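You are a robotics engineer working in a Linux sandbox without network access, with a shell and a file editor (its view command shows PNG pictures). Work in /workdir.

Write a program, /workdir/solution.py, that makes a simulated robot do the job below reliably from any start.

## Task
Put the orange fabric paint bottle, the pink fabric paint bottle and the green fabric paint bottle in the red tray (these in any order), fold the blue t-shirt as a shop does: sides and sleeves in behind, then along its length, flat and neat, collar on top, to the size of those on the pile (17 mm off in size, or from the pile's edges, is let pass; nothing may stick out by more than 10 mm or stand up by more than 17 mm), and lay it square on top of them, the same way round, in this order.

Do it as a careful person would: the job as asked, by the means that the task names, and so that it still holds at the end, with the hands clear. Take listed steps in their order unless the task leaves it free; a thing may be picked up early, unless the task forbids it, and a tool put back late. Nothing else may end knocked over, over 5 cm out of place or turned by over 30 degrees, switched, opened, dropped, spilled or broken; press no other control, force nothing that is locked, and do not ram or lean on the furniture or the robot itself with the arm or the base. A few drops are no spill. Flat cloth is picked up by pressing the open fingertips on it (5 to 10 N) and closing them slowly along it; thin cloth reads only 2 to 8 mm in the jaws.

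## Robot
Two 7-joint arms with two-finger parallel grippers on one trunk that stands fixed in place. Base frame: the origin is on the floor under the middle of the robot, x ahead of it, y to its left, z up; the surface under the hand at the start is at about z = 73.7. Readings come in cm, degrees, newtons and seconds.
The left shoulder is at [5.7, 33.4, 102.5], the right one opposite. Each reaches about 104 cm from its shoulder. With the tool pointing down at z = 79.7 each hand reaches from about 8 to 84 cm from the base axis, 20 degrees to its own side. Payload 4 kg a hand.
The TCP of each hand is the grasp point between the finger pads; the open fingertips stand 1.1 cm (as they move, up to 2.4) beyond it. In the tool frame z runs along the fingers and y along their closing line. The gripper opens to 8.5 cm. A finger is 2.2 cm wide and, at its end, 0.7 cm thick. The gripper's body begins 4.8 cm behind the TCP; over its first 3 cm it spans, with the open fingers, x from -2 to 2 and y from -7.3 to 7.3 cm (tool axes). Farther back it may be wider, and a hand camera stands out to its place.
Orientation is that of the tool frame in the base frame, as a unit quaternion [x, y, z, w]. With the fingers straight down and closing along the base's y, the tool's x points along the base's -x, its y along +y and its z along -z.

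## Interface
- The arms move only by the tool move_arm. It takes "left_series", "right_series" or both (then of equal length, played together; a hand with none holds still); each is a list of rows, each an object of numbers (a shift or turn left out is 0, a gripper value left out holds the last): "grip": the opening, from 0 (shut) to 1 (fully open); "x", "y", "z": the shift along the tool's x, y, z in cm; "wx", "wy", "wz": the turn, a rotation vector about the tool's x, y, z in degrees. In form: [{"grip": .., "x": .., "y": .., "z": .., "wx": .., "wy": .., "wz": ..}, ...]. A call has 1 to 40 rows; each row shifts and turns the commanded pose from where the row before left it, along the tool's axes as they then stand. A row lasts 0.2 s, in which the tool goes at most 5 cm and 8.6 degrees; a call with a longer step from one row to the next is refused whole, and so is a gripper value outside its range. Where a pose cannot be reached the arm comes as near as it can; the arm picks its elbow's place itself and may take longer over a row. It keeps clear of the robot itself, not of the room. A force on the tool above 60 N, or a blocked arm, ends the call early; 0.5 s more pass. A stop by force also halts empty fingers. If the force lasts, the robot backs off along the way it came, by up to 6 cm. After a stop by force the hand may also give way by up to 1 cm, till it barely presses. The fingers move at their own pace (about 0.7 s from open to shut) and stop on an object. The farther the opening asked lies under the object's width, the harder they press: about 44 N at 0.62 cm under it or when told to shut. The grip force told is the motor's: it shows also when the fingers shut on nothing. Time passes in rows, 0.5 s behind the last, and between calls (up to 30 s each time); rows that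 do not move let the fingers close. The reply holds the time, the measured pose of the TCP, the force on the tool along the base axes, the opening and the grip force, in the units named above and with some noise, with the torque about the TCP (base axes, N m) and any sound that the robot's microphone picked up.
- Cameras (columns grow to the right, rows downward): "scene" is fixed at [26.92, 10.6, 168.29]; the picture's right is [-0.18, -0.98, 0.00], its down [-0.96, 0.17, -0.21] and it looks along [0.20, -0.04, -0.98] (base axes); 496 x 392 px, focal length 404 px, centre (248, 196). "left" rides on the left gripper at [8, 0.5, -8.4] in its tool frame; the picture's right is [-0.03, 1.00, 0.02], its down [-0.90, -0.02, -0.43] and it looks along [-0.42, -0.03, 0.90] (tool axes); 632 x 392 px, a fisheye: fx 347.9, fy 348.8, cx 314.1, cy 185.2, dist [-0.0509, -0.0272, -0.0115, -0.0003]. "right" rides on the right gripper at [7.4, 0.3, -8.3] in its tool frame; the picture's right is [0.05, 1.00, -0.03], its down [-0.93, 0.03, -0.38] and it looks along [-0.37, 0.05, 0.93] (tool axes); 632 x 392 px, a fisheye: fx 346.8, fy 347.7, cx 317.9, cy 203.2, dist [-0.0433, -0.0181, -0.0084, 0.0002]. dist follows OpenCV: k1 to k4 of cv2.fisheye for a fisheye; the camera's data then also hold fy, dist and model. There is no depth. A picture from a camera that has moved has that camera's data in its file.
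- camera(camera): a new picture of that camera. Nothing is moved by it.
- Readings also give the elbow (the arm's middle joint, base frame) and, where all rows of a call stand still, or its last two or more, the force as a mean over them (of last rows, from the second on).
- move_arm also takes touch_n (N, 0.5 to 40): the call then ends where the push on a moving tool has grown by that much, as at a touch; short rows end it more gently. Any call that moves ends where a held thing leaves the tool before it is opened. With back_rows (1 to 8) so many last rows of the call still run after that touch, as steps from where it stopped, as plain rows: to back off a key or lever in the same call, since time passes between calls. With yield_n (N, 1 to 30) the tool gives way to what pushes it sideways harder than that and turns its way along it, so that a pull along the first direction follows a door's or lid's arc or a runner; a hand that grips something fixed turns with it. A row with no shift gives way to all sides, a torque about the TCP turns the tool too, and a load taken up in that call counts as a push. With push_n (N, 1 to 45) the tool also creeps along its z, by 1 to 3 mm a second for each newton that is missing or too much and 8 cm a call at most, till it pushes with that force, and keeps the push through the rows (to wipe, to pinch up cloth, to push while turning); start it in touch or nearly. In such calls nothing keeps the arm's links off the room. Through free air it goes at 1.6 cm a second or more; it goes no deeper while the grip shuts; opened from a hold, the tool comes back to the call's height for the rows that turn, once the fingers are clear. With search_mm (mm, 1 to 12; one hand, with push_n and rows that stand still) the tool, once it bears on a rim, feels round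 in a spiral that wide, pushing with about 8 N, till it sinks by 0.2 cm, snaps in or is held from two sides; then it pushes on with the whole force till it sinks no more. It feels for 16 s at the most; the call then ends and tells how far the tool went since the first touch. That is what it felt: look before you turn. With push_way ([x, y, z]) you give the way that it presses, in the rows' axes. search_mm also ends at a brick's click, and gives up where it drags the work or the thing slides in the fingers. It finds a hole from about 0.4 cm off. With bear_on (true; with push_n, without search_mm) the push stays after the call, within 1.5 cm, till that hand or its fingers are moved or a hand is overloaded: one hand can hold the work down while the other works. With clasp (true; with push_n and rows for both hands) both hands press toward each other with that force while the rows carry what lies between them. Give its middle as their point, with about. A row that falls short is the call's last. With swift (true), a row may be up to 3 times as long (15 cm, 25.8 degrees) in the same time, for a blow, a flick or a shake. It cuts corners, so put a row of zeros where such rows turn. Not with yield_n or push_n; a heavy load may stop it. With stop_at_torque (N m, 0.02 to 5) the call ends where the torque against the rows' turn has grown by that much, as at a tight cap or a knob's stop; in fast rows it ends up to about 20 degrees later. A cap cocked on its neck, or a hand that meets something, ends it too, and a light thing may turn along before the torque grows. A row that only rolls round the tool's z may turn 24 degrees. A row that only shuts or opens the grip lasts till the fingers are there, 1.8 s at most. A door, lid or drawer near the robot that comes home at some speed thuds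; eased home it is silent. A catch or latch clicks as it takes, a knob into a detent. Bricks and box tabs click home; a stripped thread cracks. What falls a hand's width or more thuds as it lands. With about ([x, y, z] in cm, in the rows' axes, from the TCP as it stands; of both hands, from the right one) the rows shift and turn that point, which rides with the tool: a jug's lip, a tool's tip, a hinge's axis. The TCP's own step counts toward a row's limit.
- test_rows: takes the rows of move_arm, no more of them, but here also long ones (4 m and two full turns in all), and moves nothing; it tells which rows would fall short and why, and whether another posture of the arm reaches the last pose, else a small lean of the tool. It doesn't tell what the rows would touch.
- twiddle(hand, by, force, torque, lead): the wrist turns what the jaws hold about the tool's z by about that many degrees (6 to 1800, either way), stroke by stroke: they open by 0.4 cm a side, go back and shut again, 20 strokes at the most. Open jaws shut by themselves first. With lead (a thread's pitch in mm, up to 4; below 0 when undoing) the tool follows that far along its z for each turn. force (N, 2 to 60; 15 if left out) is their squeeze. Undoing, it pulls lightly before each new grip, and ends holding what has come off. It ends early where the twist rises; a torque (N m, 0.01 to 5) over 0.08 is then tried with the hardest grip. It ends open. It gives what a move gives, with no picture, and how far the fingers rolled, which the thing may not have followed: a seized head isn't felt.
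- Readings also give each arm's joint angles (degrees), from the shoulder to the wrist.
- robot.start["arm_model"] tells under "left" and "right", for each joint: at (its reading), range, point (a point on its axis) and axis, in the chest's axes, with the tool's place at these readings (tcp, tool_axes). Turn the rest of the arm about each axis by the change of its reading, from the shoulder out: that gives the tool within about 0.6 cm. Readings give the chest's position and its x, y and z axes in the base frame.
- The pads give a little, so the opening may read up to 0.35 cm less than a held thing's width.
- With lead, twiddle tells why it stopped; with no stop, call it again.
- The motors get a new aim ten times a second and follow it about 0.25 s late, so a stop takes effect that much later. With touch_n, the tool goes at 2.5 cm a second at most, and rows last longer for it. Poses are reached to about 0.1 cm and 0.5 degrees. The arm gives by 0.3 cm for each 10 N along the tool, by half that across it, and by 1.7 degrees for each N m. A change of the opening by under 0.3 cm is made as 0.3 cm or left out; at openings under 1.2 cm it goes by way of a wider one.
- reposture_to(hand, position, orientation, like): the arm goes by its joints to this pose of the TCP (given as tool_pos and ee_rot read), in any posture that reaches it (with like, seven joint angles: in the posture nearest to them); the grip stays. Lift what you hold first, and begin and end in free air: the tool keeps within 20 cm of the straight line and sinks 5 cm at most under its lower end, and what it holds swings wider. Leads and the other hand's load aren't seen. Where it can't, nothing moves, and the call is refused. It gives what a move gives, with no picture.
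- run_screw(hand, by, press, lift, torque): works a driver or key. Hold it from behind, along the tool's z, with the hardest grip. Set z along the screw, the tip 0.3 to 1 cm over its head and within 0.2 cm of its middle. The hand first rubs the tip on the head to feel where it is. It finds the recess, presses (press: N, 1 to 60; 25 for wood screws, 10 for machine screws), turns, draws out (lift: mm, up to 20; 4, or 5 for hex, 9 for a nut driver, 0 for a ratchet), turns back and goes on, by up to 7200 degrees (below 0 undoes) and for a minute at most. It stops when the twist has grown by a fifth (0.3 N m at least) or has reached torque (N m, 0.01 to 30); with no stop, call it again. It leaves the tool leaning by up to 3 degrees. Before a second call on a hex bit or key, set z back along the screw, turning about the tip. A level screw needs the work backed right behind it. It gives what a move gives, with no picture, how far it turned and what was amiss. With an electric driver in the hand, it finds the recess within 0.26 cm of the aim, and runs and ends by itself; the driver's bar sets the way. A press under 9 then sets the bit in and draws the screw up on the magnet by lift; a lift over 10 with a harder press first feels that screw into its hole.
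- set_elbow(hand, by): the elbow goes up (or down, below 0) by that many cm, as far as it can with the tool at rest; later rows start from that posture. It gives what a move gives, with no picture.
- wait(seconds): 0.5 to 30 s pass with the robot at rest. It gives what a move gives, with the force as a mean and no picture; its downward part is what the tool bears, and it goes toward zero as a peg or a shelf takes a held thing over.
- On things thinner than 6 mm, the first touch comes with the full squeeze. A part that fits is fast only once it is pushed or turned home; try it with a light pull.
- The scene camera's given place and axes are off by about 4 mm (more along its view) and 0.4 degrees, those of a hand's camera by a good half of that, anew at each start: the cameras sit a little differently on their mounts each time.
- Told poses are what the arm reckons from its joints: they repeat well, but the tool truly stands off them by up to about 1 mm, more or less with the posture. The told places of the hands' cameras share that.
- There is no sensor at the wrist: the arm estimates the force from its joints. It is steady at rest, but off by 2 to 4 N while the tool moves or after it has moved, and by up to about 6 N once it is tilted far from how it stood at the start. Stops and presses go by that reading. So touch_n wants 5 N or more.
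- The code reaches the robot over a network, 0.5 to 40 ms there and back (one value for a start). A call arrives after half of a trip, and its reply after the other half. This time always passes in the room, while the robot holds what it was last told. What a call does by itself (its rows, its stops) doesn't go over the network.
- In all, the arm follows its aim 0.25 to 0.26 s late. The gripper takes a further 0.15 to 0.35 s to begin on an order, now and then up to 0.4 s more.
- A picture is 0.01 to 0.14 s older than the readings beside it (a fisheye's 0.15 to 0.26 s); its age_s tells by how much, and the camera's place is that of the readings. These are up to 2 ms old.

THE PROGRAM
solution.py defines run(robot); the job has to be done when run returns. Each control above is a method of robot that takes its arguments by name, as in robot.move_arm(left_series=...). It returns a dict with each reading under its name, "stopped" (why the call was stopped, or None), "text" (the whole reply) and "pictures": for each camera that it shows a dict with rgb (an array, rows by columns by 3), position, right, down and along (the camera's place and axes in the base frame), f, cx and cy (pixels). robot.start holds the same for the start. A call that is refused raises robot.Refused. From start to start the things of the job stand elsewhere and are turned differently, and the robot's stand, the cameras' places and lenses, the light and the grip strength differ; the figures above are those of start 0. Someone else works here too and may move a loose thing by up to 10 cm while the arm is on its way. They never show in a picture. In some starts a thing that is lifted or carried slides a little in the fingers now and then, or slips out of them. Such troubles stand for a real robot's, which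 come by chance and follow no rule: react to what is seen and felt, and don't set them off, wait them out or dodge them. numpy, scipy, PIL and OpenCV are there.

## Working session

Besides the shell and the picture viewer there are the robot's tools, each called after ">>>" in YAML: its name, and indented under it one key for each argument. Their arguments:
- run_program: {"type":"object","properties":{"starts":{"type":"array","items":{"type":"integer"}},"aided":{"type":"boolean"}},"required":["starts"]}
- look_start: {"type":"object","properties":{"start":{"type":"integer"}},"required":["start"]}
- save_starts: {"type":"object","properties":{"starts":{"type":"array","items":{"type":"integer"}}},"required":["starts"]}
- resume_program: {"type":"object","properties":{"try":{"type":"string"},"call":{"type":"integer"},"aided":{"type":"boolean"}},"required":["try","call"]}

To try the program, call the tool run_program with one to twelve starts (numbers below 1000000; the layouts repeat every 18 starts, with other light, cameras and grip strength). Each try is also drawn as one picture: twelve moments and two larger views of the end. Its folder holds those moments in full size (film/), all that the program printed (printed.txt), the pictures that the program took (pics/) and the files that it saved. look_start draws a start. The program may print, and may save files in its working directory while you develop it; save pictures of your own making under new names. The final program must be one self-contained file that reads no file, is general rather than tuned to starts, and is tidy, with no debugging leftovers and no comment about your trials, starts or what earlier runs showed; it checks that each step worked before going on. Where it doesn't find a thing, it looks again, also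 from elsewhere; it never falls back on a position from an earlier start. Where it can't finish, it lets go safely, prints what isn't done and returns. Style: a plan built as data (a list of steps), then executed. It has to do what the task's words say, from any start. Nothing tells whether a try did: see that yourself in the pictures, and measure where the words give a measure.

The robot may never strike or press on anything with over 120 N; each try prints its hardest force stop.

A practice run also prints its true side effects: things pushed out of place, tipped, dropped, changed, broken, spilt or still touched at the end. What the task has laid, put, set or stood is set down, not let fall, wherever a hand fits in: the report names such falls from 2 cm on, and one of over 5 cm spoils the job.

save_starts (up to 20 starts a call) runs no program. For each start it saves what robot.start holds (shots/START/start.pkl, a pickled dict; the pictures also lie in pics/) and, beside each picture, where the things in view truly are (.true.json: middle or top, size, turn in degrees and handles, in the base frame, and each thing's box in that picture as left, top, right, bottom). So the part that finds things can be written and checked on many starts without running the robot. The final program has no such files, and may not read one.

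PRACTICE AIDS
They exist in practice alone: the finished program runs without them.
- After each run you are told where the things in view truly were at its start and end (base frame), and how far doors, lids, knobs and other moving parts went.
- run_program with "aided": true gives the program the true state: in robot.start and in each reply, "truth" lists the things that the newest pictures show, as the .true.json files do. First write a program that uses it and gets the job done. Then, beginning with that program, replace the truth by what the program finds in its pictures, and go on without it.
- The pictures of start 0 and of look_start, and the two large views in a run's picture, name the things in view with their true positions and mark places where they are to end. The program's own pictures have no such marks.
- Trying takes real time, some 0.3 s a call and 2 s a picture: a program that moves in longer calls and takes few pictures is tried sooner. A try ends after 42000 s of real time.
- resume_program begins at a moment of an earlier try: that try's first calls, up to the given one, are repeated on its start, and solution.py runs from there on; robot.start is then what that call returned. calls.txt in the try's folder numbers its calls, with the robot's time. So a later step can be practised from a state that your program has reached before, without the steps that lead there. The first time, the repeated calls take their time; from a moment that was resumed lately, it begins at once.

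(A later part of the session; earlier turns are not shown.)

```bash
cd /workdir && wc -l p/*.py && cat p/a_head.py p/b_view.py
```

```text
  138 p/a_head.py
   98 p/b_view.py
  191 p/c_find.py
  117 p/d_arms.py
  532 p/e_job.py
 1076 total
"""Put three paint bottles in the tray, fold the t-shirt and lay it on the pile.

Lengths are in cm, angles in degrees. A hand's pose is an array of six numbers: the place of
the shut fingertips, the yaw, and how far the fingers lean toward the base's x and y.
"""
import re

import cv2
import numpy as np
from scipy import ndimage
from scipy.optimize import least_squares
from scipy.spatial.transform import Rotation

HANDS = ("left", "right")
SHOULDER = {"left": np.array([6, 33.5, 102.5]), "right": np.array([6, -33.5, 102.5])}
POSTURE = {"left": [40, 30, 40, 80, -15, 78], "right": [-10, 30, -35, 80, 18, 78]}
DOWN = Rotation.from_quat([0, 1, 0, 0])
TIP = 2.4  # from the TCP to the shut fingertips
WRIST = 33.4  # from the wrist to the shut fingertips
WIDE = 8.5  # the full opening
PAINTS = ("orange", "pink", "green")
BOTTLE_RADIUS = 1.7
BOTTLE_SHOULDER, BOTTLE_CAP = 4.3, 6.3  # the heights at which these parts of a bottle begin
PILE_HEIGHT = 4.0

# Typical hues, as (red - green, blue - yellow) shares of the brightness.
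HUES = {"table": (0.085, -0.155), "white": (0.015, -0.025), "blue": (-0.1, 0.15),
        "green": (-0.28, -0.13), "pink": (0.29, -0.03), "orange": (0.32, -0.38),
        "red": (0.53, -0.25)}

# The cut of a t-shirt, as (up from the hem, out from the middle); its scale is measured.
CUT = {"hem": (0, 16.7), "armpit": (26.2, 16.7), "cuff foot": (24.8, 20.5),
       "cuff top": (34.0, 26.2), "shoulder": (39.6, 17.1), "collar foot": (43.9, 6.4),
       "collar": (44.6, 5.5), "neck": (43.5, 2.0)}
FLOWERS = [(-6.2, 5.45), (-6.2, -5.45)]  # where the print has them, from its sun
SC=[]#dbg


class Trouble(Exception):
    """A step cannot be finished."""


# ---------------------------------------------------------------- geometry

def unit(vector):
    return np.asarray(vector, float) / (np.linalg.norm(vector) + 1e-9)


def heading(way):
    return np.degrees(np.arctan2(way[1], way[0]))


def toward(angle):
    return np.array([np.cos(np.radians(angle)), np.sin(np.radians(angle))])


def across(way):
    return np.array([-way[1], way[0]])


class Frame:
    """Axes on the table: u ahead, v to its left."""

    def __init__(self, origin=(0, 0), yaw=0.0):
        self.origin, self.yaw = np.array(origin, float), yaw
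        self.u, self.v = toward(yaw), toward(yaw + 90)

    def way(self, u, v):
        return np.multiply.outer(u, self.u) + np.multiply.outer(v, self.v)

    def point(self, u, v):
        return self.origin + self.way(u, v)

    def local(self, points):
        return (np.asarray(points)[..., :2] - self.origin) @ np.array([self.u, self.v]).T

    def mirror(self, point):
        """The point's mirror image in the u axis."""
        u, v = self.local(point)
        return self.point(u, -v)


def pose_of(place, z, yaw, lean=(0, 0)):
    return np.array([place[0], place[1], z, yaw, lean[0], lean[1]], float)


def turn_of(pose):
    lean = Rotation.from_rotvec([pose[5], -pose[4], 0], degrees=True)
    return lean * Rotation.from_euler("z", pose[3], degrees=True) * DOWN


def tcp_of(pose):
    return pose[:3] - turn_of(pose).apply([0, 0, TIP])


def moved(pose, shift=(0, 0), up=0.0):
    return pose + np.array([shift[0], shift[1], up, 0, 0, 0])


def drawn_back(opening):
    """How much shorter the fingers are at this opening than when shut."""
    return 5.67 - np.sqrt(5.7 ** 2 - (opening / 2 - 0.6) ** 2)


def corner_drop(pose, opening):
    """How far the lowest corner of leaning fingertips lies under their middle."""
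    axes = turn_of(pose).as_matrix()
    return 1.1 * abs(axes[2, 0]) + (opening / 2 + 0.7) * abs(axes[2, 1])


def stretch(hand, pose):
    """The distance from the shoulder to the wrist."""
    return np.linalg.norm(pose[:3] - turn_of(pose).apply([0, 0, WRIST]) - SHOULDER[hand])


def reachable(hand, pose, way=None, spare=1.5):
    """The pose, leaned (along way, if given) as little as the arm needs to get there."""
    pose = np.array(pose, float)
    out = unit((pose[:3] - SHOULDER[hand])[:2])
    way = out if way is None else way * np.sign(way @ out)
    sign = 1 if stretch(hand, pose) > 50 else -1
    for _ in range(120):
        if 26 + spare < stretch(hand, pose) < 72 - spare:
            break
        pose[4:] += 0.5 * sign * way
    return pose


def easy_yaw(hand, place):
    """The yaw that puts the last joint in the middle of its range."""
    return (-150 if hand == "right" else -165) + heading(place[:2] - SHOULDER[hand][:2])


def closing_yaw(way, near):
    """The yaw, nearest to near, at which the fingers close along way."""
    return near + (heading(way) - near) % 180 - 90


# ---------------------------------------------------------------- pictures

class View:
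    """A hand camera's picture, with the hand's own fingers masked out."""

    def __init__(self, picture, pose, opening, offset=(0, 0, 0)):
        self.lens = picture
        self.rgb = cv2.GaussianBlur(np.asarray(picture["rgb"], np.float32), (0, 0), 0.7)
        self.place = np.array(picture["position"]) + turn_of(pose).apply(offset)
        self.axes = np.array([picture["right"], picture["down"], picture["along"]])
        self.washed_out = np.mean(self.rgb.max(axis=2) > 250) > 0.4
        self.clear = (self.rgb.sum(axis=2) > 30).astype(np.uint8)
        half = opening / 2
        for wide, inner, outer, back, front in ((1.3, half - 0.3, half + 1.1, -5, 0.1),
                                                (1.9, half - 0.8, half + 3.2, -9, -4.2)):
            for side in (1, -1):
                box = np.array([(x, side * y, z - drawn_back(opening)) for x in (-wide, wide)
                                for y in (inner, outer) for z in np.linspace(back, front, 4)])
                pixels = np.stack(self.project(pose[:3] + turn_of(pose).apply(box)), axis=1)
                cv2.fillConvexPoly(self.clear, cv2.convexHull(pixels.astype(np.int32)), 0)

    def project(self, points):
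        """The columns and rows at which points of the room appear."""
        x, y, z = np.moveaxis((points - self.place) @ self.axes.T, -1, 0)
        radius = np.hypot(x, y) + 1e-9
        angle = np.arctan2(radius, z)
        bent = np.polyval([*self.lens["dist"][::-1], 1], np.minimum(angle, 1.1) ** 2)
        scale = angle * bent / radius
        return ((self.lens["cx"] + self.lens["f"] * x * scale).astype(np.float32),
                (self.lens["cy"] + self.lens["fy"] * y * scale).astype(np.float32))


class Map:
    """Views redrawn as one from straight above, true to scale for things at height z."""

    def __init__(self, views, frame, us, vs, z, cell=0.1):
        self.frame, self.cell = frame, cell
        self.u, self.v = np.meshgrid(np.arange(*us, cell), np.arange(*vs, cell), indexing="ij")
        self.places = frame.point(self.u, self.v)
        self.rgb = np.zeros((*self.u.shape, 3), np.float32)
        nearest = np.full(self.u.shape, np.inf)
        for view in views:
            pixels = view.project(np.dstack([self.places, np.full(self.u.shape, z)]))
            distance = np.linalg.norm(self.places - view.place[:2], axis=2)
            better = (cv2.remap(view.clear, *pixels, cv2.INTER_NEAREST) > 0) & (distance < nearest)
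            self.rgb[better] = cv2.remap(view.rgb, *pixels, cv2.INTER_LINEAR)[better]
            nearest[better] = distance[better]
        self.seen = nearest < np.inf
        red, green, blue = np.moveaxis(self.rgb, 2, 0) / (self.rgb.sum(axis=2) + 8)
        self.hue = np.dstack([red - green, blue - (red + green) / 2])
        self.kind = self.nearest(HUES)
        plain = self.coloured("table", 0) | self.coloured("white", 0)
        self.table = np.median(self.hue[plain], axis=0) if plain.any() else HUES["table"]
        self.kind = self.nearest({**HUES, "table": self.table})

    def nearest(self, hues):
        return np.argmin([((self.hue - np.float32(hue)) ** 2).sum(axis=2)
                          for hue in hues.values()], axis=0)

    def disc(self, width):
        size = int(width / self.cell) // 2 * 2 + 1
        return cv2.getStructuringElement(cv2.MORPH_ELLIPSE, (size, size))

    def cleaned(self, mask, width):
        """The mask without what is thinner than width."""
        return cv2.morphologyEx(mask.astype(np.uint8), cv2.MORPH_OPEN, self.disc(width)) > 0

    def grown(self, mask, by):
        return cv2.dilate(mask.astype(np.uint8), self.disc(2 * by)) > 0

    def share(self, mask, width):
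        """How much of the disc round each cell the mask fills."""
        disc = self.disc(width)
        return cv2.filter2D(mask.astype(np.float32), -1, disc / disc.sum())

    def coloured(self, colour, width=0.5):
        return self.cleaned((self.kind == list(HUES).index(colour)) & self.seen, width)

    def patches(self, mask, least):
        """The mask's connected parts of at least that area, the largest first."""
        labels, _ = ndimage.label(mask)
        areas = np.bincount(labels.ravel())[1:] * self.cell ** 2
        return [labels == k + 1 for k in np.argsort(-areas) if areas[k] >= least]

    def largest(self, colour, least):
        """The largest patch of a colour with its holes filled, or None."""
        found = self.patches(self.coloured(colour), least)
        return ndimage.binary_fill_holes(found[0]) if found else None

    def rim(self, mask):
        """The mask's border, where that is not just the border of what can be seen."""
        return mask & ~ndimage.binary_erosion(mask, border_value=1) & ~self.grown(~self.seen, 0.6)

    def whole(self, mask):
        """Whether nearly all of the mask's border is in view."""
        return self.rim(mask).sum() > 0.93 * (mask & ~ndimage.binary_erosion(mask)).sum()
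```

```bash
cd /workdir && cat p/c_find.py
```

```text
# ---------------------------------------------------------------- finding things

def outside_cut(points):
    """How far points, in a shirt's own axes, lie outside its outline (inside: below 0)."""
    outline = np.float32(list(CUT.values()) + [(u, -v) for u, v in reversed(CUT.values())])
    return -np.array([cv2.pointPolygonTest(outline, (float(u), float(v)), True)
                      for u, v in points])


def find_shirt(views, table, scale=None):
    """The shirt's frame (at the middle of its hem) and its scale, or None."""
    top = Map(views, Frame(), (14, 100), (-75, 40), table + 0.2, 0.2)
    cloth = top.largest("blue", 700)
    if cloth is None:
        return None
    rim = top.places[top.rim(cloth)][::3]
    middle = top.places[cloth].mean(axis=0)

    def placed(guess):
        yaw = 2 * (guess[2] - 100)
        return Frame(middle + guess[:2] - 100 - 22 * toward(yaw), yaw), scale or guess[3] / 100

    def misfit(guess, soft):
        frame, size = placed(guess)
        off = outside_cut(frame.local(rim) / size) + 0.2
        return np.append(soft * np.tanh(off / soft) + 0.3 * np.maximum(off, 0),
                         0.6 * soft * (guess[3] - 100))

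    rough = min((least_squares(misfit, [100, 100 + shift, 100 + turn, 100], args=(1.5,),
                               diff_step=1e-4, max_nfev=15)
                 for shift, turn in ((0, 0), (0, 15), (0, -15), (4, 0), (-4, 0))),
                key=lambda fit: fit.cost)
    fine = least_squares(misfit, rough.x, args=(0.5,), diff_step=1e-4, max_nfev=25)
    return placed(fine.x) if np.mean(abs(fine.fun) < 0.4) > 0.3 else None


def find_flap(views, table, shirt, scale):
    """The worst turned-over or rucked part: (where its tip belongs, the way out, its depth), or None."""
    top = Map(views, shirt, (-4, 52), (-30, 30), table + 0.4, 0.25)
    cloth = top.largest("blue", 500)
    if cloth is None:
        return None
    off = outside_cut(np.stack([top.u, top.v], axis=2).reshape(-1, 2) / scale).reshape(top.u.shape)
    bare = (off < 0) & ~cloth
    worst = None
    for gap in top.patches(top.cleaned(bare & top.seen, 1.2), 3):
        gap = top.grown(gap, 1.5) & bare
        crease = top.places[top.rim(cloth) & top.grown(gap, 0.6)]
        if len(crease) < 12:
            continue
        middle = crease.mean(axis=0)
        out = np.linalg.svd(crease - middle, full_matrices=False)[2][1]
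        out *= np.sign((top.places[gap].mean(axis=0) - middle) @ out)
        depth = (top.places[gap] - middle) @ out
        tip = top.places[gap][depth > 0.7 * depth.max()].mean(axis=0)
        tip += (depth.max() - (tip - middle) @ out) * out
        if worst is None or depth.max() > worst[2]:
            worst = tip, out, depth.max()
    return worst


def cloth_points(views, frame, z):
    """All of the blue cloth, as points in the frame's axes."""
    top = Map(views, frame, (-22, 56), (-32, 32), z, 0.125)
    cloth = top.largest("blue", 60)
    if cloth is None:
        raise Trouble("the shirt is not where it was left")
    return top.u[cloth], top.v[cloth]


def find_cuff(views, table, shirt, side):
    """The top corner of a sleeve and the way in which the sleeve points, in the room."""
    u, v = cloth_points(views, shirt, table + 0.3)
    v = v * side
    corner = np.argmax(v + 0.1 * u)
    outs = v[corner] - np.arange(1, 5.1, 0.5)
    slope = np.polyfit(outs, [u[abs(v - out) < 0.2].max() for out in outs], 1)[0]
    return (shirt.point(u[corner], side * v[corner]),
            unit(shirt.way(np.clip(slope, -2.2, -0.3), side)))


def find_strip(views, frame, z):
    """The folded shirt: its frame (at the middle of its near end), its length and width."""
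    for _ in range(2):
        u, v = cloth_points(views, frame, z)
        cuts = np.linspace(u.min() + 3, u.max() - 4, 20)
        edges = np.array([np.percentile(v[abs(u - cut) < 0.3], [0, 100]) for cut in cuts])
        slope, shift = np.polyfit(cuts, edges.mean(axis=1), 1)
        spine = u[abs(v - shift - slope * u) < 1.2]
        frame = Frame(frame.point(spine.min(), shift + slope * spine.min()),
                      frame.yaw + np.degrees(np.arctan(slope)))
    return frame, np.ptp(spine), np.percentile(np.ptp(edges, axis=1), 80)


def box_round(points, rank):
    """The smallest box round the points: its frame (u along the side ranked higher) and sizes."""
    corners = cv2.boxPoints(cv2.minAreaRect(np.float32(points)))
    sides = sorted(np.diff(corners[:3], axis=0), key=rank, reverse=True)
    return Frame(corners.mean(axis=0), (heading(sides[0]) + 90) % 180 - 90), np.linalg.norm(sides, axis=1)


def find_tray(views, table):
    """The tray's frame (u is the side nearest to the base's x) and its two sizes, or None."""
    top = Map(views, Frame(), (16, 90), (-35, 65), table + 1.6, 0.2)
    parts = top.patches(top.coloured("red", 0.8), 4)
    if not parts:
        return None
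    around = top.grown(parts[0], 7)
    red = np.any([part for part in parts if (part & around).any() and np.linalg.norm(
        np.median(top.hue[part], axis=0) - np.median(top.hue[parts[0]], axis=0)) < 0.07], axis=0)
    tray, size = box_round(top.places[red], lambda side: abs(unit(side)[0]))
    return (tray, size) if 9.5 < size.min() and size.max() < 20 else None


def find_bottles(views, table, colour, near=(52, 12), within=32):
    """Where a white cap stands on shoulders of this colour, the likeliest place first."""
    votes, seen = [], []
    for view in views:
        body, cap = (Map([view], Frame(near), (-within, within), (-within, within), table + z, 0.2)
                     for z in (BOTTLE_SHOULDER, BOTTLE_CAP))
        paint = body.coloured(colour, 0.6)
        lone = np.maximum(body.share(paint, 3.6) - body.share(paint, 8), 0)
        white = np.linalg.norm(cap.hue - HUES["white"], axis=2) < 0.1
        votes.append(ndimage.gaussian_filter(lone * np.minimum(cap.share(white, 2) / 0.3, 1), 1.5))
        seen.append(body.share(body.seen, 3.6))
    score = (np.sum(np.sqrt(np.abs(votes)), axis=0) / np.maximum(np.sum(seen, axis=0), 1)) ** 2
    places = []
    while score.max() > 0.07 and len(places) < 3:
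        around = np.linalg.norm(body.places - body.places.reshape(-1, 2)[score.argmax()], axis=2)
        weights = np.maximum(score - 0.7 * score.max(), 0)
        places.append(np.average(body.places[around < 2], axis=0, weights=weights[around < 2]))
        SC.append(round(float(score.max()),2))#dbg
        score[around < 4] = 0
    return places


def find_fallen(views, table, colour, near=(52, 12), within=36):
    """The frame of a bottle on its side (at its body's middle, u toward its cap), or None."""
    tops = [Map([view], Frame(near), (-within, within), (-within, within), table + 2, 0.2)
            for view in views]
    paint = (np.all([top.coloured(colour, 0.6) | ~top.seen for top in tops], axis=0)
             & np.any([top.seen for top in tops], axis=0))
    white = np.any([top.coloured("white") for top in tops], axis=0)
    top = tops[0]
    for part in top.patches(top.grown(paint, 2), 45):
        body, (length, width) = box_round(top.places[part & paint], np.linalg.norm)
        caps = [white[np.linalg.norm(top.places - body.point(end * (length / 2 + 0.8), 0), axis=2) < 1]
                .sum() * top.cell ** 2 for end in (1, -1)]
        if 5.2 < length < 8 and 2.4 < width < 0.65 * length and max(caps) > 0.8:
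            return Frame(body.origin, body.yaw + 180 * np.argmax(caps))
    return None


def find_print(views, z, near=(52, -50), within=40):
    """The frame of the pile's print: at its sun, u pointing from its flowers to the collar."""
    top = Map(views, Frame(near), (-within, within), (-within, within), z, 0.2)
    warmth = ndimage.gaussian_filter(top.hue[..., 0], 1.5)
    spots = top.cleaned((cv2.morphologyEx(warmth, cv2.MORPH_TOPHAT, top.disc(7)) > 0.11)
                        & top.seen, 1.2)
    blobs = [(top.places[spot].mean(axis=0), spot.sum() * top.cell ** 2,
              np.median(top.hue[spot], axis=0)) for spot in top.patches(spots, 2)]
    suns = [place for place, area, hue in blobs if 10 < area < 40 and hue[1] < -0.45 * hue[0]]
    flowers = [place for place, area, hue in blobs if area < 16 and hue[1] > -0.6 * hue[0]]
    for sun in suns:
        for left in flowers:
            for right in flowers:
                frame = Frame(sun, heading(left - right) - 90)
                if np.abs(frame.local([left, right]) - FLOWERS).max() < 1.4:
                    return frame
    return None


def find_pile(views, z, near):
    """The pile's frame (at the middle of its folded end), its length to the neck and width."""
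    sun = find_print(views, z, near, 24)
    if sun is None:
        return None
    edges = []
    for turn, first, band in ((0, 8, (-1.5, 1.5)), (90, 6, (-8, 0)), (180, 8, (-3, 3)),
                              (270, 6, (0, 8))):
        top = Map(views, Frame(sun.origin, sun.yaw + turn), (first, first + 6), band, z - 0.5)
        profile = np.median(top.hue, axis=1)
        change = np.linalg.norm(profile - profile[:6].mean(axis=0), axis=1)
        edge = np.argmax(change > 0.5 * np.median(change[-15:]))
        if edge < 5 or top.seen[edge].mean() < 0.6:
            return None
        edges.append(top.u[edge, 0])
    neck, left, fold, right = edges
    return Frame(sun.point(-fold, (left - right) / 2), sun.yaw), neck + fold, left + right
```

```bash
cd /workdir && cat p/d_arms.py
```

```text
# ---------------------------------------------------------------- moving

class Arms:
    """Moves the hands through poses in the room and keeps track of where they are aimed."""

    def __init__(self, robot):
        self.robot, self.told = robot, robot.start
        self.aim = {hand: np.zeros(6) for hand in HANDS}
        self.aim = {hand: self.measured(hand) for hand in HANDS}
        self.holding = False

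    def measured(self, hand):
        turn = Rotation.from_quat(self.told[hand + "_ee_rot"])
        along = turn.apply([0, 0, 1])
        lean = unit(along[:2]) * heading([-along[2], np.linalg.norm(along[:2])])
        upright = Rotation.from_rotvec([lean[1], -lean[0], 0], degrees=True).inv() * turn
        yaw, last = heading(-upright.apply([1, 0, 0])), self.aim[hand][3]
        tip = np.array(self.told[hand + "_tool_pos"]) + TIP * along
        return pose_of(tip, tip[2], last + (yaw - last + 180) % 360 - 180, lean)

    def opening(self, hand):
        return self.told[hand + "_opening"]

    def view(self, hand):
        picture = self.robot.camera(camera=hand)["pictures"][hand]
        return View(picture, self.measured(hand), self.opening(hand))

    def rows(self, hand, steps):
        rows, last = [], self.aim[hand]
        for poses, grip in steps:
            back = turn_of(last).inv()
            change = [*back.apply(tcp_of(poses[hand]) - tcp_of(last)),
                      *(back * turn_of(poses[hand])).as_rotvec(degrees=True)]
            rows.append(dict(zip(("x", "y", "z", "wx", "wy", "wz"), map(float, change))))
            if grip is not None:
                rows[-1]["grip"] = float(np.clip(grip / WIDE, 0, 1))
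            last = poses[hand]
        return rows

    def divided(self, steps, pace):
        """The steps, cut into ones short enough for a row and kept within reach."""
        short, last = [], self.aim
        for poses, grip in steps:
            for count in range(1, 200):
                part = [{hand: reachable(hand, last[hand] + (pose - last[hand]) * k / count, spare=0)
                         for hand, pose in poses.items()} for k in range(1, count + 1)]
                if all(np.linalg.norm(tcp_of(b[hand]) - tcp_of(a[hand])) < pace + 0.01
                       and (turn_of(a[hand]).inv() * turn_of(b[hand])).magnitude() < 0.14
                       for a, b in zip([last] + part, part) for hand in poses):
                    break
            short += [(between, grip) for between in part]
            last = part[-1]
        return short

    def play(self, paths, grip=None, pace=4.5, **options):
        """Take each hand through its list of poses; False if a touch or a slip ended that."""
        count = len(next(iter(paths.values())))
        grips = grip if isinstance(grip, list) else [grip] * count
        steps = [({hand: paths[hand][k] for hand in paths}, grips[k]) for k in range(count)]
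        shortfalls = 0
        while steps:
            steps = self.divided(steps, pace)
            series = {hand + "_series": self.rows(hand, steps[:40]) for hand in paths}
            self.told = self.robot.move_arm(**series, **options)
            broken = re.search(r"(stopped in|as far as the arm can:) row (\d+)", self.told["text"])
            done = max(1, int(broken[2])) if broken else 40
            for hand in paths:
                self.follow(hand, steps[:done][-1][0][hand], broken or self.told["stopped"],
                            options.get("push_n"))
            slipped = "left the tool" in self.told["text"]
            if slipped and self.holding:
                return False
            if self.told["stopped"] and not slipped:
                if "touch_n" in options:
                    return False
                raise Trouble(self.told["stopped"])
            shortfalls += bool(broken)
            if shortfalls > 5:
                raise Trouble("the arm cannot reach far enough")
            steps = steps[done:]
        return True

    def follow(self, hand, wanted, cut_short, push):
        """Note where the hand is aimed after a call."""
        self.aim[hand] = wanted
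        now = self.measured(hand)
        if push and not cut_short:
            along = turn_of(wanted).apply([0, 0, 1])
            crept = along * ((now - wanted)[:3] @ along + 0.03 * push)
            self.aim[hand] = moved(wanted, crept, crept[2])
        elif cut_short or (np.linalg.norm((now - wanted)[:3]) > 0.3
                           and np.linalg.norm(self.told[hand + "_force"]) < 7):
            self.aim[hand] = now

    def go(self, hand, *poses, **options):
        return self.play({hand: poses}, **options)

    def rise(self, hands, z, **options):
        """Lift the hands straight up to a height, if any is below it."""
        if min(self.aim[hand][2] for hand in hands) > z - 0.5:
            return True
        return self.play({hand: [moved(self.aim[hand], up=max(0, z - self.aim[hand][2]))]
                          for hand in hands}, **options)

    def settle(self, hand, pose):
        """Go to a pose in free air, with the arm in its usual posture."""
        pose = reachable(hand, pose)
        roll = float(pose[3] - easy_yaw(hand, pose)) * (1 if hand == "right" else -1)
        try:
            self.told = self.robot.reposture_to(
                hand=hand, position=tcp_of(pose).tolist(),
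                orientation=turn_of(pose).as_quat().tolist(), like=POSTURE[hand] + [roll])
            self.follow(hand, pose, self.told["stopped"], None)
        except self.robot.Refused:
            self.go(hand, pose)
```

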